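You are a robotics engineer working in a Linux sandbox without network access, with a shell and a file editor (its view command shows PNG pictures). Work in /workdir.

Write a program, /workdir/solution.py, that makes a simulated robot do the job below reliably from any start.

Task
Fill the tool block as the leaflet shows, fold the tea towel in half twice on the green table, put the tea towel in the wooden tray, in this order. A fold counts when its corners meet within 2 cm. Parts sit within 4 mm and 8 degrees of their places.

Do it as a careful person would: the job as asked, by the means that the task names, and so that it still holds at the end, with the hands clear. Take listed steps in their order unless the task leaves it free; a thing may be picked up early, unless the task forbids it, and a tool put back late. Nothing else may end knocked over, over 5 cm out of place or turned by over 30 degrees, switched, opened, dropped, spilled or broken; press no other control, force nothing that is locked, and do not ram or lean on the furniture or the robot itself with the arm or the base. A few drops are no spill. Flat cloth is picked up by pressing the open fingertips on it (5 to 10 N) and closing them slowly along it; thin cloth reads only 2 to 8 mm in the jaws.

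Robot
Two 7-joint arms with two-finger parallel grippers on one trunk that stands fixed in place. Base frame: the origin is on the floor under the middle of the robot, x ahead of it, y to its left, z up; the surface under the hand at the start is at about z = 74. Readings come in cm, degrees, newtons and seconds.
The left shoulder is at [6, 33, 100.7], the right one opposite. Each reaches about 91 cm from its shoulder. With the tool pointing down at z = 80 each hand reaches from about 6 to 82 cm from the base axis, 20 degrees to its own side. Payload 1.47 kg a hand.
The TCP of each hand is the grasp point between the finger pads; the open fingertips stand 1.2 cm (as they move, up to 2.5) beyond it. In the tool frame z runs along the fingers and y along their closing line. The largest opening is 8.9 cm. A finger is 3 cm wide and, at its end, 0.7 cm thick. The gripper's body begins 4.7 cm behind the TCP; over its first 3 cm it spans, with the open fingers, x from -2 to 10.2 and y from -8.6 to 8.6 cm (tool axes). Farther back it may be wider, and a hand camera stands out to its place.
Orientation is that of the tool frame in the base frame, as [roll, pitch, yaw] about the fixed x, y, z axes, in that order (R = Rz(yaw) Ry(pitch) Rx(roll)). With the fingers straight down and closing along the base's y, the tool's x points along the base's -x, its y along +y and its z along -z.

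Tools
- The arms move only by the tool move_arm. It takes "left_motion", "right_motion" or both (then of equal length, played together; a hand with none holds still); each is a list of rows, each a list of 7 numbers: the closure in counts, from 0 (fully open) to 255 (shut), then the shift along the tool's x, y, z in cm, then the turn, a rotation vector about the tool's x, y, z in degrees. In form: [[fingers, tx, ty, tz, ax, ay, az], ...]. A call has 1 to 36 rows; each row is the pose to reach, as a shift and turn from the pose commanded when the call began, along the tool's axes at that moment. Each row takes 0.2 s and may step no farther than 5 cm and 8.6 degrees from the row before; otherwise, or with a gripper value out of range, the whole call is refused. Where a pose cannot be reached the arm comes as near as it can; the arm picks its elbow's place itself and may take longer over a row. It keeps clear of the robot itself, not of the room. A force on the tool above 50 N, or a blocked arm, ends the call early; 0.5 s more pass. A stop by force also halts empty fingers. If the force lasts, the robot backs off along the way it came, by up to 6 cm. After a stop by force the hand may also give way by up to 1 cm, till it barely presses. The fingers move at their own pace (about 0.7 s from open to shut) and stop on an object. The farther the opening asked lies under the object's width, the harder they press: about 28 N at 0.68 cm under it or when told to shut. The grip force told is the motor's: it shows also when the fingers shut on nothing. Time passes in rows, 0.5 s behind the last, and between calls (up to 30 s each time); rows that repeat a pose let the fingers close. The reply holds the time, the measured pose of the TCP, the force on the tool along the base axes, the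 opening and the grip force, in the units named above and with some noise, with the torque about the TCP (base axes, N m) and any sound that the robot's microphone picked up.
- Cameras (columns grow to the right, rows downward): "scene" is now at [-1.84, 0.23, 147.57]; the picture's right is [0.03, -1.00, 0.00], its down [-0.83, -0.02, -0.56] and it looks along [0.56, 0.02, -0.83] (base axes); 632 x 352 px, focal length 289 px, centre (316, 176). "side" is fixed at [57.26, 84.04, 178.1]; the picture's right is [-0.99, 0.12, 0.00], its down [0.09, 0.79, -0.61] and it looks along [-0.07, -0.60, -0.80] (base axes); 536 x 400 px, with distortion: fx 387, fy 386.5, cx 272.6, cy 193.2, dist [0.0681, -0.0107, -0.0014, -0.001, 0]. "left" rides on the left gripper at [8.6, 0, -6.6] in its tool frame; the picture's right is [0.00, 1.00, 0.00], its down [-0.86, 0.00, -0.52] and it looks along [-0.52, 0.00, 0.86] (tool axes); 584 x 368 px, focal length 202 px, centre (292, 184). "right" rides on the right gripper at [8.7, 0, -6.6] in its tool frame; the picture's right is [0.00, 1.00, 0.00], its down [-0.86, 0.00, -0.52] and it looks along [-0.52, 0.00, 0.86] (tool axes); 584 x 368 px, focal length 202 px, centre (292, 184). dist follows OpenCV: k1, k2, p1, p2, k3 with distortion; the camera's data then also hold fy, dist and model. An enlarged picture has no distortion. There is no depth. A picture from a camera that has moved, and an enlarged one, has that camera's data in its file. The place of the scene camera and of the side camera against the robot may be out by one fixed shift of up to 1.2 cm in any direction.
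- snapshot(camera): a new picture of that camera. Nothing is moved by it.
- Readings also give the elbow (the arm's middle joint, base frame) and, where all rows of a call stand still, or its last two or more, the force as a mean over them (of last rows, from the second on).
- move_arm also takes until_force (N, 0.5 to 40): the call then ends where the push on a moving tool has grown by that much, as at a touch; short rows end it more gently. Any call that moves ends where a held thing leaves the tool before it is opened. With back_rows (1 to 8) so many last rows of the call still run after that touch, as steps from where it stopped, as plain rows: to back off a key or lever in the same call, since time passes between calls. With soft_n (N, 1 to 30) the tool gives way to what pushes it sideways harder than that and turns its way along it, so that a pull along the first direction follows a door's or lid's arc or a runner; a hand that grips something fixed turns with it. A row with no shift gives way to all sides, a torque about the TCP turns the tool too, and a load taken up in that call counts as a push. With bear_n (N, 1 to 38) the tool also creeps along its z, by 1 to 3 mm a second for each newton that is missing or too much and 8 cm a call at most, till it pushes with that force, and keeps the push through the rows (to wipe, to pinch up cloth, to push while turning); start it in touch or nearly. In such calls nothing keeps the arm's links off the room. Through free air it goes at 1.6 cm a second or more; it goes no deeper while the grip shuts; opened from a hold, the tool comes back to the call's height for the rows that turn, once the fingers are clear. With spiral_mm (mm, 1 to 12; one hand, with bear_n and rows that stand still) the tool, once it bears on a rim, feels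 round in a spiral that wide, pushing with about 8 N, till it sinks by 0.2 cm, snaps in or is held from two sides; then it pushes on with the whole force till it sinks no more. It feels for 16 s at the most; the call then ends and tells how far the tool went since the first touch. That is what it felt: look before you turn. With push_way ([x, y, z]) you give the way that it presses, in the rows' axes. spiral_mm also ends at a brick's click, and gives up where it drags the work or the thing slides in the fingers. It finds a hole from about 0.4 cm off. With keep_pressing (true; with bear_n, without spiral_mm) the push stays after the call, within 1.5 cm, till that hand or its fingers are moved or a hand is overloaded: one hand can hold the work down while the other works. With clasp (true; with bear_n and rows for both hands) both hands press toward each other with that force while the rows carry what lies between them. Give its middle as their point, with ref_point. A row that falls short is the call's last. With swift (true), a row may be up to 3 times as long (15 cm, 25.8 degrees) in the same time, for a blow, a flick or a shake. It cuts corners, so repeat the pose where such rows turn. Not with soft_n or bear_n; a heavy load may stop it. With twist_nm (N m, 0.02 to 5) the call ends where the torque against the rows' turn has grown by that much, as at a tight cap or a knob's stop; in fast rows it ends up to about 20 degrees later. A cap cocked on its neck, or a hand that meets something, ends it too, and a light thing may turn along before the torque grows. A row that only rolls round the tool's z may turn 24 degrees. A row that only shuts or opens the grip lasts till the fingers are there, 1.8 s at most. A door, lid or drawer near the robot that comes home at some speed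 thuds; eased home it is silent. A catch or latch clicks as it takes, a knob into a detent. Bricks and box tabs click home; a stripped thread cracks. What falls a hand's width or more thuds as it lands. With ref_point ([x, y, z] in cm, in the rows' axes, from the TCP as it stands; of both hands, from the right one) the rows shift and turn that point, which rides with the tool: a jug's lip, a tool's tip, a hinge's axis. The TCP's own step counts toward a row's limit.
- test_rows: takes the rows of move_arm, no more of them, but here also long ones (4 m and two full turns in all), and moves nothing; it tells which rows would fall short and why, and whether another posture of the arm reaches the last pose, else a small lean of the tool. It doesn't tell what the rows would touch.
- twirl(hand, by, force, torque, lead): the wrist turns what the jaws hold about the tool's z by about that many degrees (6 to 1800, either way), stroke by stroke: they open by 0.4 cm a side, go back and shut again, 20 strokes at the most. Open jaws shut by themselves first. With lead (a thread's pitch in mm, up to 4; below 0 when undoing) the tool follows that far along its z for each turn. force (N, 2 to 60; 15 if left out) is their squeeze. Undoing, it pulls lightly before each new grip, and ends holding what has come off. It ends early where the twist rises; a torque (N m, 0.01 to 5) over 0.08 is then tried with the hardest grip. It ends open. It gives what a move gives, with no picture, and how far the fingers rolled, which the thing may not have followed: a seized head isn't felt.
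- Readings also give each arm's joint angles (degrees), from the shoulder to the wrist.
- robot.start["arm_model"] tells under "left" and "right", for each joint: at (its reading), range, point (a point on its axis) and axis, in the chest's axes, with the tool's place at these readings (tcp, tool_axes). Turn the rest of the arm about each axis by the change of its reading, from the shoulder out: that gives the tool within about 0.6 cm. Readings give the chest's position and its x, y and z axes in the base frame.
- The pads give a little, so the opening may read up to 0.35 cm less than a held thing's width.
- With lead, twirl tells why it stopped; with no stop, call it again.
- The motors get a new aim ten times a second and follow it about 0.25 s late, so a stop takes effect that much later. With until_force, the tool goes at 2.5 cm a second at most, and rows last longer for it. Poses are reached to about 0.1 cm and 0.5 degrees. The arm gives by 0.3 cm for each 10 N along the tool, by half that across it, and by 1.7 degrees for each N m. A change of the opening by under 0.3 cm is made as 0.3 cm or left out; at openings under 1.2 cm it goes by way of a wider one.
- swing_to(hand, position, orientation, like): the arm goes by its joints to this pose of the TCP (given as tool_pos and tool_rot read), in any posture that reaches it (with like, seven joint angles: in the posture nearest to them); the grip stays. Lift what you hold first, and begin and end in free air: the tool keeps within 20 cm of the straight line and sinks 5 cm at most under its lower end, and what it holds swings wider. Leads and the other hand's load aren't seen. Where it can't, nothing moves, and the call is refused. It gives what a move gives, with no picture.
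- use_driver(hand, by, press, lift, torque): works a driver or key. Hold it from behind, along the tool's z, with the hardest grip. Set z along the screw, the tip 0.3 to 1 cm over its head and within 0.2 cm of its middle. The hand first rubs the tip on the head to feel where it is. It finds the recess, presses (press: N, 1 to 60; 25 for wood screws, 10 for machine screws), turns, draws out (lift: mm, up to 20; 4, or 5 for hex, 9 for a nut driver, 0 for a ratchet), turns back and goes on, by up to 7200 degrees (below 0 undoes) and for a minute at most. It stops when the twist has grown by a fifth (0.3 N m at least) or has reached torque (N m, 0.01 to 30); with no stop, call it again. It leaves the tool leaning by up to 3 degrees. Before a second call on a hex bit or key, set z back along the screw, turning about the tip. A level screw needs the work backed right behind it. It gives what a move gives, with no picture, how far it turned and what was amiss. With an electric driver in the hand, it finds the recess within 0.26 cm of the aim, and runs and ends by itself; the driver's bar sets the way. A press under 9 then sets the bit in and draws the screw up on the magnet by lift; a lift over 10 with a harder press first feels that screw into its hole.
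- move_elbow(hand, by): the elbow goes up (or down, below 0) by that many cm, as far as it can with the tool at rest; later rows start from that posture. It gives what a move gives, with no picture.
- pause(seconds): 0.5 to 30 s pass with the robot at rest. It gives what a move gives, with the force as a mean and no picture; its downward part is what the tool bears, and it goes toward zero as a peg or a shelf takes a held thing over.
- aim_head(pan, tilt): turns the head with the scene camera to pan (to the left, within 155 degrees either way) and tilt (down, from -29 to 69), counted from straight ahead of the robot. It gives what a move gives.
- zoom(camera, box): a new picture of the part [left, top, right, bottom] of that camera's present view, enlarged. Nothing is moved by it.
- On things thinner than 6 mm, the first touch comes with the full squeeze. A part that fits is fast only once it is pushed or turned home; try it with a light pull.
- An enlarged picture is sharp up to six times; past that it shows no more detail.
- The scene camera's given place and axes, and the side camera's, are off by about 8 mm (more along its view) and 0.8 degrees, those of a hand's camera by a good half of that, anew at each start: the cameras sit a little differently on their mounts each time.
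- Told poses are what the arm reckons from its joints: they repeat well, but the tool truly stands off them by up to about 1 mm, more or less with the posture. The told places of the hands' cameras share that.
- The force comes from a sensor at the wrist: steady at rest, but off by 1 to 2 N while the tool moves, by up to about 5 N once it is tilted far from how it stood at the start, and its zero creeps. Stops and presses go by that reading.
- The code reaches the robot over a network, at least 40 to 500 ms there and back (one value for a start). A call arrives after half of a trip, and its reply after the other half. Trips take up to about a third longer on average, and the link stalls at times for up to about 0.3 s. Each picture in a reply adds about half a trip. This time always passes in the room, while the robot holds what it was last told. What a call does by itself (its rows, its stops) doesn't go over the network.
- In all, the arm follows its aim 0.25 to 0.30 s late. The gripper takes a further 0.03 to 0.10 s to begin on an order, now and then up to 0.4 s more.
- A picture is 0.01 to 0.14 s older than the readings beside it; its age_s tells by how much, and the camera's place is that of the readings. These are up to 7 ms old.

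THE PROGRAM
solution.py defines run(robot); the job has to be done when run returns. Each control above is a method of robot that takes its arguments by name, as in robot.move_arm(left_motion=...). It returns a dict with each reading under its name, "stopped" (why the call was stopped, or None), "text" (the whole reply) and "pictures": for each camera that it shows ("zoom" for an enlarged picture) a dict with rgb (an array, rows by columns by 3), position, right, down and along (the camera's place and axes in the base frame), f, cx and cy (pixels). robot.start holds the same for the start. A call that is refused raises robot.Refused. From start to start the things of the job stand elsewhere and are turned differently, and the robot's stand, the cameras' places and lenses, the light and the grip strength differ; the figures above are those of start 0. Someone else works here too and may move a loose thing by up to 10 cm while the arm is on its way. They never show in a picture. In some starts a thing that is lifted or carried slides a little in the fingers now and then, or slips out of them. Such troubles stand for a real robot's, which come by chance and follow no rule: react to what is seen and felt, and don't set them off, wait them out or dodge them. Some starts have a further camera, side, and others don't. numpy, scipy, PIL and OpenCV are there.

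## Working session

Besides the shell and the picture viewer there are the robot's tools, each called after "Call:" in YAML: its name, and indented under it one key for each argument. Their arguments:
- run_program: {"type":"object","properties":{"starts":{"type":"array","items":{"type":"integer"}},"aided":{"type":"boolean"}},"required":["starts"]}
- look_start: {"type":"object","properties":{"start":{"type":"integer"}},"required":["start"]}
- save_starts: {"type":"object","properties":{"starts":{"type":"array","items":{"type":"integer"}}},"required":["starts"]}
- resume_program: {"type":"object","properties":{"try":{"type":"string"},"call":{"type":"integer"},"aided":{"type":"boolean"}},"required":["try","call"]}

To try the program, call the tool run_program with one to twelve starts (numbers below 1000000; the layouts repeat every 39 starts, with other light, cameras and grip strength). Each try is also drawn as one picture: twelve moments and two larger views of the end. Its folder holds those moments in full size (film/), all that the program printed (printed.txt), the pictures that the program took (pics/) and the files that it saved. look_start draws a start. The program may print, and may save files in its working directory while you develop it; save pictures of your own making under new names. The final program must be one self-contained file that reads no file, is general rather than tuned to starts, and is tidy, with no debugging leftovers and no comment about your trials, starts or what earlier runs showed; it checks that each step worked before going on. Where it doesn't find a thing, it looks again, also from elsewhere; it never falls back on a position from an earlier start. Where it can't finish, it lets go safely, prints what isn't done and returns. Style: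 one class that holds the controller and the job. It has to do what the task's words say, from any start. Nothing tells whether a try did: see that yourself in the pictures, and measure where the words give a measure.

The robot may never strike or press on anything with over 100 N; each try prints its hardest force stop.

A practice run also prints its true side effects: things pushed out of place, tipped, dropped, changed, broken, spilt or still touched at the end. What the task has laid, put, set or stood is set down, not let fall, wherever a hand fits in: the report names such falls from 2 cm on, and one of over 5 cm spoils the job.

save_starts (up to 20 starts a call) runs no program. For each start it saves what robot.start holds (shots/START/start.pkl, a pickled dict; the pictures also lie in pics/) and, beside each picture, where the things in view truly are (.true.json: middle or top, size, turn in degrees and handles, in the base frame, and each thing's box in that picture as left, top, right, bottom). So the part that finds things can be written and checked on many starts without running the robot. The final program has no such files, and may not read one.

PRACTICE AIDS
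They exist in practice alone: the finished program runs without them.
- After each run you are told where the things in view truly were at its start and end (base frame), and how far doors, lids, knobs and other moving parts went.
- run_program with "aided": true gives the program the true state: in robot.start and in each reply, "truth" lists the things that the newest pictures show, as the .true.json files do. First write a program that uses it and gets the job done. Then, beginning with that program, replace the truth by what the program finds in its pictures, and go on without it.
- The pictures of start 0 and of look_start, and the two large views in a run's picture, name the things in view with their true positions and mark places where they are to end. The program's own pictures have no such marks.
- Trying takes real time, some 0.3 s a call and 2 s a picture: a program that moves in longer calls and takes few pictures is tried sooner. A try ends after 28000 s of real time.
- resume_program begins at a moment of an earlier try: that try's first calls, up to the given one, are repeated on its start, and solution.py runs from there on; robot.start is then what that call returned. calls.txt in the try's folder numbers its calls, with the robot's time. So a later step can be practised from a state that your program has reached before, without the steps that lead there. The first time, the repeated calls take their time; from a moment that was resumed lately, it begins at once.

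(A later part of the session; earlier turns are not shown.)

```bash
cd /workdir && ls -la . src dev runs && cat src/a_head.py src/b_geo.py
```

```text
.:
total 48
drwxr-xr-x  9 agent agent 4096 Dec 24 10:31 .
drwxr-xr-x 22 root  root  4096 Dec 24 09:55 ..
drwxr-xr-x  2 agent agent 4096 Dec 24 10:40 dev
drwxr-xr-x  2 agent agent 4096 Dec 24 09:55 pics
drwxr-xr-x  9 agent agent 4096 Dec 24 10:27 runs
drwxr-xr-x 42 agent agent 4096 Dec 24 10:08 shots
-rw-r--r--  1 agent agent 8882 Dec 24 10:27 solution.py
drwxr-xr-x  2 agent agent 4096 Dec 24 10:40 src
drwxr-xr-x  3 agent agent 4096 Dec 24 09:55 start0
drwxr-xr-x  2 agent agent 4096 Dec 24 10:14 view

dev:
total 180
drwxr-xr-x 2 agent agent   4096 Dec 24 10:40 .
drwxr-xr-x 9 agent agent   4096 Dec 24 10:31 ..
-rw-r--r-- 1 agent agent   3012 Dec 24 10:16 base.py
-rw-r--r-- 1 agent agent    432 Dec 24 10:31 bundle.pkl
-rw-r--r-- 1 agent agent   1844 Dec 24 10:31 bundle.py
-rw-r--r-- 1 agent agent   2197 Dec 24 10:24 col.py
-rw-r--r-- 1 agent agent   3147 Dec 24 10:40 evalfind.py
-rw-r--r-- 1 agent agent   4552 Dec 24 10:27 exp_tool.py
-rw-r--r-- 1 agent agent   1734 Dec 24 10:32 fing.py
-rw-r--r-- 1 agent agent   3051 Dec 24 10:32 fing2.py
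-rw-r--r-- 1 agent agent   1363 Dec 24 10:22 kin.py
-rw-r--r-- 1 agent agent    693 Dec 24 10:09 mont.py
-rw-r--r-- 1 agent agent   1122 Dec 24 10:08 stats.py
-rw-r--r-- 1 agent agent   1035 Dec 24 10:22 t1.py
-rw-r--r-- 1 agent agent 109783 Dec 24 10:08 truth.pkl
-rw-r--r-- 1 agent agent   1018 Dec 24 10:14 v1.py
-rw-r--r-- 1 agent agent    995 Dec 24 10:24 v2.py
-rw-r--r-- 1 agent agent   1219 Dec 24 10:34 v3.py

runs:
total 36
drwxr-xr-x 9 agent agent 4096 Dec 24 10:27 .
drwxr-xr-x 9 agent agent 4096 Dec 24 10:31 ..
drwxr-xr-x 4 agent agent 4096 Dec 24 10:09 003_start0
drwxr-xr-x 4 agent agent 4096 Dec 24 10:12 004_start0
drwxr-xr-x 4 agent agent 4096 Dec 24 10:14 005_start0
drwxr-xr-x 4 agent agent 4096 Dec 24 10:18 006_start0
drwxr-xr-x 4 agent agent 4096 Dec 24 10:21 007_start0
drwxr-xr-x 4 agent agent 4096 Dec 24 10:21 007_start1
drwxr-xr-x 4 agent agent 4096 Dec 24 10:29 008_start0

src:
total 40
drwxr-xr-x 2 agent agent  4096 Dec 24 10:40 .
drwxr-xr-x 9 agent agent  4096 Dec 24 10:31 ..
-rw-r--r-- 1 agent agent  2861 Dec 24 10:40 a_head.py
-rw-r--r-- 1 agent agent 15067 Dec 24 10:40 b_geo.py
-rw-r--r-- 1 agent agent  9736 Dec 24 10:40 c_find.py
"""Fill the tool block, fold the tea towel twice and lay it in the wooden tray.

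Lengths are in cm and angles in degrees (joint angles in radians). Places are in the base frame,
unless they are said to be in the hand's frame or in a thing's own. A hand pose is a pair
(position, rotation matrix); the pose of a thing that stands on the table is (x, y, yaw).
"""
from functools import lru_cache
from itertools import product
from types import SimpleNamespace as Record

import cv2
import numpy as np
from scipy import ndimage
from scipy.optimize import least_squares
from scipy.spatial.transform import Rotation

X, Y, Z = np.eye(3)
DOWN = np.diag([-1.0, 1.0, -1.0])
HANDS = ("left", "right")
FULL_OPENING = 8.9
TABLE = 74.0
TABLE_SIZE = (78.0, 118.0)

# The leaflet: each part goes into the hole with the ring of its own colour. First the tools,
# handle down and flat heads in line with the row, then the vials, cap up.
TOOLS = {"red": "spade", "blue": "rake", "yellow": "tamper", "purple": "brush", "pink": "dibber"}
VIALS = {"grey": "gravel vial", "orange": "sand vial", "black": "charcoal vial",
         "white": "chalk vial", "brown": "bark vial"}
FLAT_HEADS = ("red", "blue", "purple")
TOOL = Record(radius=0.75, length=15.2, handle=8.5, hole_depth=3.2, ring=1.385, row=2.65)
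VIAL = Record(radius=1.5, length=6.0, cap_radius=1.35, cap=1.2, hole_depth=1.6, ring=2.09, row=-1.75)
KIND = {**dict.fromkeys(TOOLS, TOOL), **dict.fromkeys(VIALS, VIAL)}
BLOCK_SIZE = np.array([24.0, 9.2, 4.0])
HOLES = {colour: np.array([4.7 * (i % 5 - 2), kind.row, BLOCK_SIZE[2]])
         for i, (colour, kind) in enumerate(KIND.items())}
LEAFLET_SIZE = np.array([19.3, 42.0, 26.5])
TRAY_SIZE = np.array([26.0, 20.0, 2.8])
TRAY_FLOOR = 0.5

# Colours, with the table's green as the white balance: hue (None for greys) and its tolerance,
# range of saturation, range of log brightness against the table nearby.
COLOURS = {
    "green": (-131, 30, (0.13, 0.6), (-1.2, 0.6)),
    "red": (-5, 15, (0.44, 3.0), (-1.8, 0.7)),
    "blue": (126, 22, (0.28, 3.0), (-1.8, 0.8)),
    "yellow": (-79, 9, (0.50, 3.0), (-1.0, 0.9)),
    "purple": (62, 19, (0.28, 3.0), (-1.8, 0.8)),
    "pink": (25, 15, (0.22, 0.9), (-0.9, 1.0)),
    "orange": (-61, 10, (0.50, 1.8), (-0.6, 0.8)),
    "brown": (-36, 16, (0.20, 0.9), (-1.4, 0.08)),
    "grey": (None, 0, (-1, 0.11), (-0.25, 0.48)),
    "white": (None, 0, (-1, 0.11), (0.48, 2.0)),
    "black": (None, 0, (-1, 0.16), (-4.0, -0.25)),
    "wood": (-55, 14, (0.24, 0.9), (-1.3, 0.7)),
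    "paper": (None, 0, (-1, 0.15), (0.0, 2.0)),
    "stripe": (-6, 26, (0.08, 1.0), (-0.6, 1.0)),
}
NEUTRAL = np.array([0.19, 0.22], np.float32)

# Views from above share one grid over everything within reach: rows along x, columns along y.
CELL = 0.25
GRID = np.stack(np.meshgrid(np.arange(15, 115, CELL), np.arange(-85, 75, CELL), indexing="ij"), axis=-1)


# ------------------------------------------------------------------------------------- geometry

def unit(v):
    v = np.asarray(v, float)
    return v / (np.linalg.norm(v, axis=-1, keepdims=True) + 1e-12)


def norm(v):
    return float(np.linalg.norm(v))


def turn(axis, degrees):
    return Rotation.from_rotvec(unit(axis) * np.radians(degrees)).as_matrix()


def turn_between(a, b):
    """The rotation vector (radians, base axes) that takes orientation a to b."""
    return cv2.Rodrigues(b @ a.T)[0].ravel()


def heading(v):
    return float(np.degrees(np.arctan2(v[1], v[0])))


def wrap(angle, period=360):
    return (angle + period / 2) % period - period / 2


def hand_axes(yaw, lean=0.0):
    """Fingers down; at yaw 0 the camera is on the robot's side, and the wrist leans its way."""
    return turn(Z, yaw) @ turn(Y, -lean) @ DOWN


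def shifted(pose, shift):
    return pose[0] + shift, pose[1]


def between(a, b, step, degrees, count=None):
    """Poses on the straight way from a (left out) to b."""
    spin = turn_between(a[1], b[1])
    count = count or int(max(norm(b[0] - a[0]) / step, np.degrees(norm(spin)) / degrees)) + 1
    return [(a[0] + (b[0] - a[0]) * t, cv2.Rodrigues(spin * t)[0] @ a[1])
            for t in np.arange(1, count + 1) / count]


def place(pose, own):
    """Points of a thing that stands on the table, from its own frame to the base frame."""
    return np.asarray(own, float) @ turn(Z, pose[2]).T + [pose[0], pose[1], TABLE]


def within_footprint(pose, size, points, margin=0.0):
    own = (np.asarray(points)[..., :2] - pose[:2]) @ turn(Z, pose[2])[:2, :2]
    return (abs(own) < size[:2] / 2 + margin).all(axis=-1)


def box_corners(size):
    return np.array(list(product((-0.5, 0.5), (-0.5, 0.5), (0, 1)))) * size


def solid(centre, axes, half, margin=0.0, round_=False):
    """An obstacle: a box, or a cylinder about its third axis."""
    return Record(centre=np.asarray(centre, float), axes=axes, half=np.asarray(half, float),
                  margin=margin, round=round_)


def distance_to(body, points):
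    own = abs((points - body.centre) @ body.axes)
    if body.round:
        out = np.stack([np.hypot(own[..., 0], own[..., 1]), own[..., 2]], axis=-1) - body.half[1:]
    else:
        out = own - body.half
    return np.linalg.norm(np.maximum(out, 0), axis=-1) + np.minimum(out.max(axis=-1), 0) - body.margin


def frame_along(axis):
    """Axes whose third is the given one and whose first is level."""
    flat = unit(np.cross(axis, Z)) if abs(axis[2]) < 0.99 else unit(np.cross(Y, axis))
    return np.stack([flat, np.cross(axis, flat), axis], axis=1)


def part_solids(colour, foot, frame, margin=0.0):
    kind, axis = KIND[colour], frame[:, 2]
    if kind is VIAL:
        spans = [(0, kind.length - kind.cap, kind.radius, None), (0, kind.length, kind.cap_radius, None)]
    else:
        head = (1.2, 0.35) if colour in FLAT_HEADS else (0.7, None)
        spans = [(0, kind.handle, kind.radius, None), (kind.handle, 12, 0.4, None), (11.6, kind.length, *head)]
    return [solid(foot + axis * (a + b) / 2, frame, (r, thick or r, (b - a) / 2), margin, thick is None)
            for a, b, r, thick in spans]


def fingertip(width):
    """How far the fingertips stand beyond the TCP at this opening."""
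    return np.sqrt(5.5 ** 2 - (np.clip(width, 0, FULL_OPENING) / 2 - 0.85) ** 2) - 3.02


@lru_cache(maxsize=None)
def hand_pieces(width):
    """Points on the hand's convex pieces, in its own frame; the last three are its camera."""
    t, w = fingertip(width), width / 2
    wide, bend = 5.5 + 0.35 * width, t - 7 - 0.11 * width
    finger = [((-1.55, 1.55, w, w + 0.7, t), (-1.6, 1.6, w, w + 0.7, t - 4.3)),
              ((-1.0, 1.0, w + 0.7, w + 1.3, t - 0.9), (-1.0, 1.0, w + 0.7, w + 1.3, t - 4.3)),
              ((-1.5, 1.5, w + 0.5, w + 1.7, t - 3.7), (-1.5, 1.5, w + 0.5, w + 2.0, t - 5.1)),
              ((-1.5, 1.5, w + 0.5, w + 2.0, t - 5.1), (-1.5, 1.5, 1.3, 2.7, -7.6)),
              ((-0.7, 0.7, w + 0.8, w + 2.0, t - 4.1), (-0.7, 0.7, wide - 1.8, wide, bend)),
              ((-0.7, 0.7, wide - 1.8, wide, bend), (-0.7, 0.7, 3.0, 5.2, -9.0))]
    shapes = [[(x0, x1, side * y0, side * y1, z) for x0, x1, y0, y1, z in piece]
              for side in (-1, 1) for piece in finger]
    shapes += [((-2.4, 2.4, -5.2, 5.2, -4.7), (-3.7, 3.7, -5.0, 5.0, -15.0)),
               ((-3.8, 3.8, -5.3, 5.3, -15.0), (-3.8, 3.8, -5.3, 5.3, -18.0)),
               ((9.0, 10.2, -1.5, 1.5, -6.1), (7.2, 11.2, -1.5, 1.5, -8.0)),
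               ((7.2, 11.2, -1.5, 1.5, -8.0), (8.2, 9.4, -1.5, 1.5, -10.1)),
               ((7.6, 9.2, -0.6, 0.6, -8.6), (2.8, 4.4, -0.6, 0.6, -12.3))]
    pieces = []
    for ends in shapes:
        corners = np.array([[[(x, y, e[4]) for x in e[:2]] for y in e[2:4]] for e in ends])
        counts = [int(np.linalg.norm(np.diff(corners, axis=k), axis=-1).max() / 0.9) + 2 for k in range(3)]
        points = ndimage.zoom(corners, [n / 2 for n in counts] + [1], order=1, mode="nearest")
        shell = np.ones(counts, bool)
        shell[1:-1, 1:-1, 1:-1] = False
        pieces.append(points[shell])
    return pieces


def finger_outline(width):
    """The edges of the fingertips that a hand's camera sees against the background."""
    t, rows = fingertip(width), []
    lines = (((1.0, 0, t), (-1.0, 0, t), (0, -1, 0), 10),
             ((-1.49, 0, t - 0.6), (-1.49, 0, t - 2.8), (0, -1, 0), 10),
             ((1.54, 0.7, t - 1.1), (1.54, 0.7, t - 0.5), (0, 1, 0), 6),
             ((1.54, 0.58, t - 0.1), (1.54, 0.38, t - 0.1), (1, 0, 1), 5))
    for side, (a, b, out, count) in product((-1, 1), lines):
        for point in np.linspace(a, b, count) + Y * width / 2:
            rows.append(np.array([point, unit(np.subtract(b, a)), out]) * (1, side, 1))
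    return np.moveaxis(rows, 1, 0)


def arc_outline(centre, frame, radius, angles, bulge=0.0):
    """Points, tangents and outward ways of an arc about the frame's third axis."""
    a = np.radians(angles)[:, None]
    out = np.cos(a) * frame[:, 0] + np.sin(a) * frame[:, 1]
    return np.array([centre + radius * out, np.cross(frame[:, 2], out), out + bulge * frame[:, 2]])


def cylinder_outline(eye, foot, axis, radius, length, sides, ends=(0.0, 0.0), span=70):
    """A cylinder's outline from eye: its sides at the given heights, then both its ends."""
    height = (eye - foot) @ axis
    toward = eye - foot - height * axis
    frame = np.stack([unit(toward), np.cross(axis, unit(toward)), axis], axis=1)
    graze = np.degrees(np.arccos(min(1.0, radius / max(norm(toward), 1e-6))))
    rim = arc_outline(foot, frame, radius, np.array([-graze, graze]))
    pieces = [np.array([rim[0] + s * axis, [axis, axis], rim[2]]) for s in sides]
    for level, way, chamfer in ((0.0, -1, ends[0]), (length, 1, ends[1])):
        middle = 180 if (height - level) * way > 0 else 0
        angles = middle + np.linspace(-span, span, 15)
        pieces.append(arc_outline(foot + level * axis, frame, radius - chamfer, angles, way))
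    return np.concatenate(pieces, axis=1)


# ------------------------------------------------------------------------------------- pictures

def develop(raw, mount, balance=None):
    """A picture with its camera corrected by mount, and its hue, saturation and brightness."""
    axes = np.array([raw["right"], raw["down"], raw["along"]], float)
    pic = Record(origin=np.array(raw["position"]) + mount[:3] @ axes, f=raw["f"], maps={}, views={},
                 axes=Rotation.from_rotvec(mount[3:], degrees=True).as_matrix() @ axes,
                 centre=np.array([raw["cx"], raw["cy"]]) - 0.5)
    pic.rgb = cv2.GaussianBlur(raw["rgb"].astype(np.float32), (0, 0), 0.6) + 2
    pic.free = np.ones(pic.rgb.shape[:2], np.float32)
    r, g, b = np.moveaxis(pic.rgb, 2, 0)
    green = (g > 1.08 * r) & (g > 1.12 * b) & (r > 0.7 * b) & (g > 35)
    if green.mean() > 0.05 or (balance is None and green.any()):
        balance = np.median(pic.rgb[green], axis=0)
    pic.balance = np.array([90.0, 105.0, 80.0]) if balance is None else balance
    pic.log = np.log(pic.rgb / pic.balance).astype(np.float32)
    chroma = pic.log[..., [0, 2]] - pic.log[..., 1:2] - NEUTRAL
    pic.hue = np.degrees(np.arctan2(chroma[..., 1], chroma[..., 0]))
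    pic.saturation = np.linalg.norm(chroma, axis=2)
    level = pic.log.mean(axis=2)
    lit = (green & (level > -0.7)).astype(np.float32)
    total, weight = (cv2.GaussianBlur(m[::8, ::8], (0, 0), min(pic.f / 70, 12)) for m in (level * lit, lit))
    pic.brightness = level - cv2.resize(total / (weight + 0.01), level.shape[::-1])
    return pic


def project(pic, points):
    d = (np.asarray(points, float) - pic.origin) @ pic.axes.T
    return pic.centre + pic.f * d[..., :2] / np.maximum(d[..., 2:], 0.01)


def sample(image, pixels):
    """Bilinear samples of an image at an array of pixel places; 0 outside it."""
    flat = np.clip(pixels.reshape(-1, 2), -9999, 9999).astype(np.float32)
    count = len(flat)
    flat = np.vstack([flat, np.zeros((1024 - count % 1024, 2), np.float32)]).reshape(-1, 1024, 2)
    out = cv2.remap(image, flat, None, cv2.INTER_LINEAR).reshape((-1,) + image.shape[2:])
    return out[:count].reshape(pixels.shape[:-1] + image.shape[2:])


def colour_map(pic, name):
    """How well each pixel matches a colour, from 0 to 1."""
    def within(value, limits, soft):
        return np.clip(0.5 + np.minimum(value - limits[0], limits[1] - value) / soft, 0, 1)

    if name not in pic.maps:
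        hue, spread, saturation, brightness = COLOURS[name]
        match = within(pic.saturation, saturation, 0.08) * within(pic.brightness, brightness, 0.2)
        if hue is not None:
            match *= within(wrap(pic.hue - hue), (-spread, spread), 0.6 * spread)
        pic.maps[name] = match.astype(np.float32)
    return pic.maps[name]


def silhouette(pic, points, grow=0.0):
    """The pixels that a convex body covers, grown by so many cm."""
    mask = np.zeros(pic.free.shape, np.uint8)
    depth = (points - pic.origin) @ pic.axes[2]
    if (depth > 1.5).sum() > 2:
        pixels = np.clip(project(pic, points[depth > 1.5]), -5000, 5000)
        hull = cv2.convexHull(np.round(pixels).astype(np.int32))
        cv2.fillConvexPoly(mask, hull, 1)
        cv2.polylines(mask, [hull], True, 1, int(min(2 * grow * pic.f / depth[depth > 1.5].mean(), 200)) + 1)
    return mask


def top_view(pic, image, height):
    """An image of the picture's size, laid out on GRID as if it all were at one height."""
    if height not in pic.views:
        pic.views[height] = project(pic, np.dstack([GRID, np.full(GRID.shape[:2], TABLE + height)]))
    return sample(image, pic.views[height])


def blobs(mask, least_area):
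    """The connected areas of a mask on GRID, largest first, each as its points."""
    count, labels, stats, _ = cv2.connectedComponentsWithStats(mask.astype(np.uint8))
    order = sorted(range(1, count), key=lambda k: -stats[k, 4])
    return [GRID[labels == k] for k in order if stats[k, 4] * CELL ** 2 >= least_area]


def bounding_box(points):
    """The least rectangle round the points: (x, y, heading of its long side), length, width."""
    (x, y), (a, b), angle = cv2.minAreaRect(points.astype(np.float32))
    return np.array([x, y, angle if a >= b else angle - 90]), max(a, b) + CELL, min(a, b) + CELL


def outline_pixels(pic, outline):
    """Where an outline's points lie in the picture, and the outward normals there."""
    points, tangents, outward = outline
    pixels = project(pic, points)
    along = unit(project(pic, points + 0.01 * tangents) - pixels)
    normal = np.stack([-along[..., 1], along[..., 0]], axis=-1)
    sign = np.sign(((project(pic, points + 0.01 * outward) - pixels) * normal).sum(axis=-1))
    return pixels, normal * sign[..., None]


def fit_outline(pic, model, start, spread, reaches, inside, prior=None):
    """Fits the outline model(x) to the picture's edges, looking less far for them each round.

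    inside(pixels) tells how much those pixels look like the thing, and x is expected within
    spread of the prior. Returns x and, for each of the outline's points, whether an edge is there.
    """
    x, spread = np.array(start, float), np.array(spread, float)
    prior = x.copy() if prior is None else prior
    for reach in reaches:
        outline = model(x)
        pixels, normal = outline_pixels(pic, outline)
        scale = pic.f / np.maximum((outline[0] - pic.origin) @ pic.axes[2], 1)
        half = np.maximum(reach * scale, 2.0)
        steps = np.linspace(-1, 1, int(np.clip(4 * half.max(), 9, 61))) * half[:, None]
        spots = pixels[:, None] + steps[..., None] * normal[:, None]
        side = normal[:, None] * np.clip(pic.f / 500, 0.8, 2.0)
        slope, jump = (np.linalg.norm(sample(image, spots + side) - sample(image, spots - side), axis=2)
                       for image in (pic.rgb, pic.log))
        look = inside(spots - 2.2 * side) * (1 - 0.8 * inside(spots + 2.2 * side))
        free = np.minimum(sample(pic.free, spots + 3 * side), sample(pic.free, spots - 3 * side))
        score = slope * np.sqrt(look) * ((jump > 0.1) & (look > 0.25) & (free > 0.99))
        rows, best = np.arange(len(pixels)), np.clip(score.argmax(axis=1), 1, steps.shape[1] - 2)
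        a, b, c = (slope[rows, best + k] for k in (-1, 0, 1))
        offset = np.clip(0.5 * (a - c) / np.minimum(a - 2 * b + c, -1e-6), -1.5, 1.5)
        edge = pixels + (steps[rows, best] + offset * (steps[:, 1] - steps[:, 0]))[:, None] * normal
        found, noise = score[rows, best] > 0, np.maximum(0.4, 0.12 * half)

        def misses(v):
            return ((project(pic, model(v)[0]) - edge) * normal).sum(axis=1) / noise

        def residuals(step):
            m = misses(x + step * spread)[found]
            return np.r_[np.sign(m) * np.sqrt(np.log1p(m ** 2)), (x - prior) / spread + step]

        x = x + spread * least_squares(residuals, np.zeros(len(x)), max_nfev=12).x
    return x, found & (abs(misses(x)) < 2.5)


def fit_mount(pic, hand_pose, width):
    """How the hand's camera sits off its told place, from the fingers in its picture."""
    own = finger_outline(width)
    outline = own @ hand_pose[1].T
    outline[0] += hand_pose[0]
    dark = np.clip((-0.3 - pic.log.mean(axis=2)) / 0.2, 0, 1) * (pic.saturation < 0.22)

    def model(x):
        spin = pic.axes.T @ Rotation.from_rotvec(x[3:], degrees=True).as_matrix() @ pic.axes
        return (outline[0] - pic.origin - x[:3] @ pic.axes) @ spin.T + pic.origin, outline[1], outline[2]

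    shifts = np.array(list(product(*[np.arange(-r, r, 0.12) for r in (1.1, 1.1, 1.7)])))
    pixels = project(pic, outline[0] - (shifts @ pic.axes)[:, None])
    step = outline_pixels(pic, outline)[1] * pic.f / 80
    score = (sample(dark, pixels - step) - sample(dark, pixels + step)).mean(axis=1)
    x, found = fit_outline(pic, model, np.r_[shifts[score.argmax()], 0, 0, 0], (0.3, 0.3, 0.5, 0.08, 0.08, 0.3),
                           (0.2, 0.1, 0.05), lambda p: sample(dark, p), np.zeros(6))
    return x if score.max() > 0.55 and found.mean() > 0.65 else None
```

```bash
cd /workdir && cat src/c_find.py dev/kin.py dev/base.py
```

```text
# ------------------------------------------------------------------------------- finding things

def find_table(pic):
    """The table's near edge (x) and right edge (y); None for one that the picture doesn't show."""
    free = top_view(pic, pic.free, 0.0) > 0.99
    green = ndimage.binary_opening((top_view(pic, colour_map(pic, "green"), 0.0) > 0.5) & free, iterations=2)
    edges = []
    for axis, places in ((1, GRID[:, 0, 0]), (0, GRID[0, :, 1])):
        count, seen = green.sum(axis=axis), free.sum(axis=axis)
        first = int(np.argmax(count * CELL > 12))
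        beyond = np.take(free, max(first - 8, 0), axis=1 - axis) & np.take(green, first + 2, axis=1 - axis, mode="clip")
        edges.append(places[first] - CELL / 2 if first > 8 and beyond.sum() * CELL > 8 else None)
    return edges


def leaflet_points():
    depth, width, height = LEAFLET_SIZE
    return np.array([(x * depth / 2, y * width / 2, (1 - abs(x)) * height) for x in (-1, 0, 1) for y in (-1, 1)])


def find_leaflet(pic, near_edge):
    """The pose of the leaflet, which stands like a roof, by the rim of its front."""
    depth, width, height = LEAFLET_SIZE

    def front(y, up):
        return -depth / 2 * (1 - up / height), y, up

    across, ups = np.linspace(-20, 20, 13), np.linspace(1.5, 11, 6)
    inner = np.array([front(y, 0.5) for y in across] + [front(s * 20.6, z) for s in (-1, 1) for z in ups])
    outer = np.array([(-depth / 2 - 0.7, y, 0) for y in across] + [front(s * 21.6, z) for s in (-1, 1) for z in ups])
    paper = colour_map(pic, "paper")
    middle, best = np.array([near_edge + 54, 22, 0]), 0
    for spans, step, blur in (((22, 34, 30), (1.2, 1.5, 4), 0.8), ((1.6, 2.4, 5), (0.2, 0.3, 0.7), 0.2)):
        soft = cv2.GaussianBlur(paper, (0, 0), blur * pic.f / 50)
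        xs, ys, yaws = (m + np.arange(-r, r + 0.01, s) for m, r, s in zip(middle, spans, step))
        spots, best = np.array(list(product(xs, ys, [0.0])))[:, None], -1
        for yaw in yaws:
            a, b = (project(pic, place((0, 0, yaw), own) + spots) for own in (inner, outer))
            seen = (sample(pic.free, a) > 0.99) & (sample(pic.free, b) > 0.99)
            score = ((sample(soft, a) - sample(soft, b)) * seen).mean(axis=1)
            if score.max() > best:
                best, middle = score.max(), np.r_[spots[score.argmax(), 0, :2], yaw]
    face = project(pic, place(middle, [front(y, z) for y in across for z in (2, 5, 8, 11)]))
    seen = sample(pic.free, face) > 0.99
    if seen.sum() < 15 or sample(colour_map(pic, "green"), face)[seen].mean() > 0.15:
        return None, 0
    return (middle, best) if best > 0.3 else (None, 0)


def search_block(pic):
    """The rough pose of the block anywhere in the picture, by its rings."""
    wood = top_view(pic, colour_map(pic, "wood") * pic.free, BLOCK_SIZE[2])
    cells = np.argwhere(cv2.blur(wood, (28, 28))[::2, ::2] > 0.22) * 2
    if not len(cells):
        return None
    responses = {}
    for colour in (*TOOLS, "white"):
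        radius = np.hypot(*np.mgrid[-12:13, -12:13]) * CELL - (KIND[colour].ring - 0.25)
        ring, round_it = abs(radius) < 0.3, abs(radius - 0.85) < 0.3
        view = top_view(pic, colour_map(pic, colour) * pic.free, BLOCK_SIZE[2])
        response = cv2.filter2D(view, -1, ring / ring.sum() - round_it / round_it.sum())
        responses[colour] = ndimage.maximum_filter(np.clip(response, 0, 0.5), 3)
    best, pose = 0.9, None
    for yaw in range(0, 360, 3):
        score = 0
        for colour, response in responses.items():
            spots = cells + (turn(Z, yaw) @ HOLES[colour])[:2] / CELL
            score = score + sample(response, spots[:, ::-1])
        if score.max() > best:
            best, pose = score.max(), np.r_[GRID[tuple(cells[score.argmax()])], yaw]
    return pose


def fit_block(pic, pose, reaches=(0.6, 0.3, 0.12, 0.06)):
    """The block's pose and its height error from its rings; None where too few of them fit."""
    angles = np.arange(0, 360, 10)
    own = np.concatenate([arc_outline(HOLES[c], np.eye(3), KIND[c].ring, angles) for c in KIND], axis=1)
    other = 0.5 * (1 - colour_map(pic, "wood")) * (1 - colour_map(pic, "green"))
    maps = [np.maximum(colour_map(pic, colour), other) for colour in KIND]

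    def model(x):
        outline = own @ turn(Z, x[2]).T
        outline[0] += (x[0], x[1], TABLE + x[3])
        return outline

    def inside(pixels):
        return np.concatenate([sample(m, p) for m, p in zip(maps, np.split(pixels, len(maps)))])

    x, found = fit_outline(pic, model, np.r_[pose[:3], 0], (0.5, 0.5, 3, 0.15), reaches, inside)
    shown = sample(pic.free, project(pic, model(x)[0])) > 0.99
    rings = found.reshape(len(KIND), -1).sum(axis=1)
    band = [sample(colour_map(pic, c), project(pic, place(x, arc_outline(
        HOLES[c], np.eye(3), KIND[c].ring - 0.2, angles)[0]))).mean() for c in (*TOOLS, "white")]
    good = (rings >= 12).sum() >= 3 and found.sum() > 0.3 * shown.sum() and sum(b > 0.2 for b in band) >= 2
    return x if good else None


def find_tray(pic, block):
    wood = top_view(pic, colour_map(pic, "wood") * pic.free, TRAY_SIZE[2] / 2) > 0.5
    if block is not None:
        wood &= ~within_footprint(block, BLOCK_SIZE, GRID, 2.0)
    for points in blobs(ndimage.binary_opening(ndimage.binary_closing(wood, iterations=2), iterations=5), 350):
        pose, length, width = bounding_box(points)
        if -1 < length - TRAY_SIZE[0] < 4 and -1 < width - TRAY_SIZE[1] < 4:
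            return pose
    return None


def find_tool(pic, colour, allowed):
    """A lying tool as (foot, axis), from its handle and the stem that leaves it."""
    match = colour_map(pic, colour)
    mask = ndimage.binary_closing(top_view(pic, match * pic.free, TOOL.radius) > 0.4, iterations=2)
    for points in blobs(ndimage.binary_opening(mask), 6.0)[:6]:
        pose, length, width = bounding_box(points)
        if not (6.8 < length < 11.5 and 0.9 < width < 3.4 and allowed(pose[:2])):
            continue

        def handle(x):
            axis = turn(Z, x[2]) @ X
            return np.array([x[0], x[1], TABLE + TOOL.radius]) - axis * TOOL.handle / 2, axis

        def model(x):
            return cylinder_outline(pic.origin, *handle(x), TOOL.radius, TOOL.handle, np.linspace(0.5, 8, 16))

        x, found = fit_outline(pic, model, pose, (0.5, 0.5, 5), (0.6, 0.25, 0.1), lambda p: sample(match, p))
        if found[:32].mean() < 0.5 or found[32:].mean() < 0.15:
            continue
        stems = []
        for yaw in (x[2], x[2] + 180):
            foot, axis = handle(np.r_[x[:2], yaw])
            line = foot + np.linspace(9.3, 11.2, 8)[:, None] * axis
            middle, left, right = (sample(pic.log, project(pic, line + k * np.cross(Z, axis))) for k in (0, -0.55, 0.55))
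            contrast = np.minimum(np.linalg.norm(middle - left, axis=1), np.linalg.norm(middle - right, axis=1))
            head = project(pic, foot + np.linspace(12, 13.6, 5)[:, None] * axis)
            shown = sample(pic.free, project(pic, line)) > 0.99
            stems.append(np.median(contrast * shown) * (1.2 - sample(colour_map(pic, "green"), head).mean()))
        if max(stems) > 0.06 and max(stems) > 2 * min(stems):
            return handle(np.r_[x[:2], x[2] + 180 * np.argmax(stems)])
    return None


def cap_outline(eye, foot, axis):
    cap = foot + axis * (VIAL.length - VIAL.cap)
    return cylinder_outline(eye, cap, axis, VIAL.cap_radius, VIAL.cap, (0.3, 0.6, 0.9), span=85)


def find_vials(pic, colours, allowed, ground):
    """The feet of the standing vials of these colours; ground tells which pixels are open table."""
    seen = []
    for colour in VIALS:
        match = colour_map(pic, colour) * pic.free
        view = cv2.blur(top_view(pic, match, VIAL.length), (7, 7))
        spots = GRID[view > 0.45]
        spots = spots[allowed(spots)]
        if not len(spots):
            continue
        feet = np.c_[spots, np.full(len(spots), TABLE)]
        away = unit((feet - pic.origin) * (1, 1, 0))
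        frames = np.stack([away, np.cross(Z, away), np.tile(Z, (len(away), 1))], axis=1)

        def mean(image, own):
            return sample(image, project(pic, feet[:, None] + np.array(own, float) @ frames)).mean(axis=1)

        top = [(0, 0, 6), (1, 0, 6), (-1, 0, 6), (0, 1, 6), (0, -1, 6), (-1.35, 0, 5.4)]
        rim = [(2.0, 0, 6), (1.4, 1.4, 6), (1.4, -1.4, 6), (0, 2, 6), (0, -2, 6)]
        body = [(-1.3, y, z) for y in (-0.4, 0.4) for z in (0.8, 2, 3.2)]
        around = [(0, y, z) for y in (-2.2, 2.2) for z in (0.3, 3, 5.5)] + [(-2.4, y, 0) for y in (-1, 0, 1)]
        score = (mean(match, top) * (1 - 0.7 * mean(match, rim)) * (1 - 0.8 * mean(colour_map(pic, "green"), body))
                 * np.minimum(1, 0.1 + 1.5 * mean(ground, around)) * (1 - 0.7 * mean(match, around)))
        for _ in range(3):
            best = score.argmax()
            if score[best] > 0.35:
                seen.append((score[best], colour, feet[best]))
            score[np.linalg.norm(feet - feet[best], axis=1) < 2.5] = 0
    found, taken = {}, []
    for _, colour, foot in sorted(seen, key=lambda item: -item[0]):
        if colour in found or any(norm(foot - other) < 2.5 for other in taken):
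            continue
        like = np.maximum(colour_map(pic, colour), 0.6 * (1 - colour_map(pic, "green")))
        x, edges = fit_outline(pic, lambda x: cap_outline(pic.origin, np.r_[x, TABLE], Z), foot[:2],
                               (0.5, 0.5), (0.5, 0.2, 0.1), lambda p: sample(like, p))
        if edges[-15:].mean() > 0.55 and edges.mean() > 0.45:
            found[colour] = np.r_[x, TABLE]
            taken.append(found[colour])
    return {colour: foot for colour, foot in found.items() if colour in colours}
import numpy as np,pickle
from base import *
class Arm:
    def __init__(s,start,h):
        m=start['arm_model'][h]; s.at=np.radians(m['at']); s.lim=np.radians(m['range'])
        s.pt=np.array(m['point'])+start['chest position']; s.ax=np.array([unit(a) for a in m['axis']])
        s.tcp=np.array(m['tcp'])+start['chest position']; s.R0=np.array(m['tool_axes']).T
        s.K=np.array([np.cross(np.eye(3),a) for a in s.ax]); s.K2=s.K@s.K
    def fk(s,q):
        d=q-s.at; Rs=np.eye(3)+np.sin(d)[:,None,None]*s.K+(1-np.cos(d))[:,None,None]*s.K2
        R=np.eye(3); t=np.zeros(3); P=np.empty((7,3)); A=np.empty((7,3))
        for i in range(7):
            P[i]=R@s.pt[i]+t; A[i]=R@s.ax[i]
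            R=R@Rs[i]; t=P[i]-R@s.pt[i]
        p=R@s.tcp+t
        return p,R@s.R0,P,A
    def jac(s,q,L=30):
        p,R,P,A=s.fk(q); return p,R,P,np.vstack([np.cross(A,p-P).T/L,A.T])
    def ik(s,q,p,R,pref=None,it=60,L=30):
        q=q.copy()
        for k in range(it):
            a,B_,P,J=s.jac(q,L)
            e=np.r_[(p-a)/L,Rot.from_matrix(R@B_.T).as_rotvec()]
            Ji=J.T@np.linalg.inv(J@J.T+1e-4*np.eye(6))
            dq=Ji@e
            if pref is not None and k<it-8: dq+=(np.eye(7)-Ji@J)@pref(q)
            m=abs(dq).max(); q=np.clip(q+dq*min(1,0.3/(m+1e-9)),s.lim[:,0],s.lim[:,1])
            if m<1e-4: break
        return q,np.linalg.norm(e)
import numpy as np, cv2, time
from scipy.spatial.transform import Rotation as Rot
DOWN=np.diag([-1.,1,-1]); X,Y,Z=np.eye(3)
def rv(axis,deg): return Rot.from_rotvec(np.radians(deg)*np.array(axis,float)/np.linalg.norm(axis)).as_matrix()
def unit(v): v=np.array(v,float); return v/np.linalg.norm(v)
def cnt(w): return int(np.clip(round(255*(1-w/8.9)),0,255))
def tip(w):
    s=(np.clip(w,0,8.9)/2+2.65-3.5); return 1.2+np.sqrt(5.5**2-s**2)-4.2
class B:
    def __init__(s,robot):
        s.robot=robot; s.r=robot.start; s.grip={h:cnt(s.r[h+'_width']) for h in('left','right')}
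        s.cmd={h:s.pose(h) for h in s.grip}; s.t0=time.time()
    def pose(s,h):
        return np.array(s.r[h+'_tool_pos']),Rot.from_euler('xyz',s.r[h+'_tool_rot'],degrees=True).as_matrix()
    def T(s,name,r=None):
        L=[t for t in (r or s.r)['truth'] if t['name']==name]
        return L[-1] if L else None
    def move(s,step=4.0,turn=7.0,n=None,left=None,right=None,**kw):
        W={h:w for h,w in(('left',left),('right',right)) if w}
        rows={h:[] for h in W}; cur={h:s.cmd[h] for h in W}
        for j in range(len(next(iter(W.values())))):
            k=1
            for h in W:
                w=W[h][j]; p,R=cur[h]
                k=max(k,np.ceil(np.linalg.norm(np.array(w[0])-p)/step),np.ceil(Rot.from_matrix(R.T@w[1]).magnitude()*57.3/turn))
            k=int(n or k)
            for h in W:
                w=W[h][j]; p,R=cur[h]; p0,R0=s.cmd[h]; q=np.array(w[0],float); d=Rot.from_matrix(R.T@w[1]).as_rotvec()
                if len(w)>2: s.grip[h]=w[2]
                for i in range(1,k+1):
                    pi=p+(q-p)*i/k; Ri=R@Rot.from_rotvec(d*i/k).as_matrix()
                    rows[h].append([int(s.grip[h])]+list(map(float,R0.T@(pi-p0)))+list(map(float,Rot.from_matrix(R0.T@Ri).as_rotvec(degrees=True))))
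                cur[h]=(q,w[1])
        s.r=s.robot.move_arm(**{h+'_motion':rows[h] for h in W},**kw)
        if s.r['stopped']: print('stopped',s.r['stopped'])
        for h in W:
            p,R=s.pose(h)
            if s.r['stopped'] or 'bear_n' in kw or np.linalg.norm(p-cur[h][0])>1 or Rot.from_matrix(R.T@cur[h][1]).magnitude()>0.05: s.cmd[h]=(p,R)
            else: s.cmd[h]=cur[h]
        return s.r
    def go(s,h,*ways,**kw): return s.move(**{h:list(ways)},**kw)
    def show(s,h,tag=''):
        r=s.r; print(tag,h[0],r['time_s'],r[h+'_tool_pos'],r[h+'_tool_rot'],'F',r[h+'_ft_force'],'w',r[h+'_width'],r[h+'_gripper_force'],'q',np.round(r[h+'_joint angles']).astype(int).tolist(),'rt',round(time.time()-s.t0))
    def snap(s,c): return s.robot.snapshot(camera=c)['pictures'][c]
    def zoom_at(s,c,P,half):
        u,v=proj(s.robot.start['pictures'][c] if not hasattr(s,'cams') else s.cams[c],P); s.zr=s.robot.zoom(camera=c,box=[int(u-half*1.4),int(v-half),int(u+half*1.4),int(v+half)]); return s.zr['pictures']['zoom']
def proj(cam,P):
    d=np.array(P,float)-cam['position']; z=d@cam['along']
    return cam['cx']+cam['f']*(d@cam['right'])/z, cam['cy']+cam['f']*(d@cam['down'])/z
```

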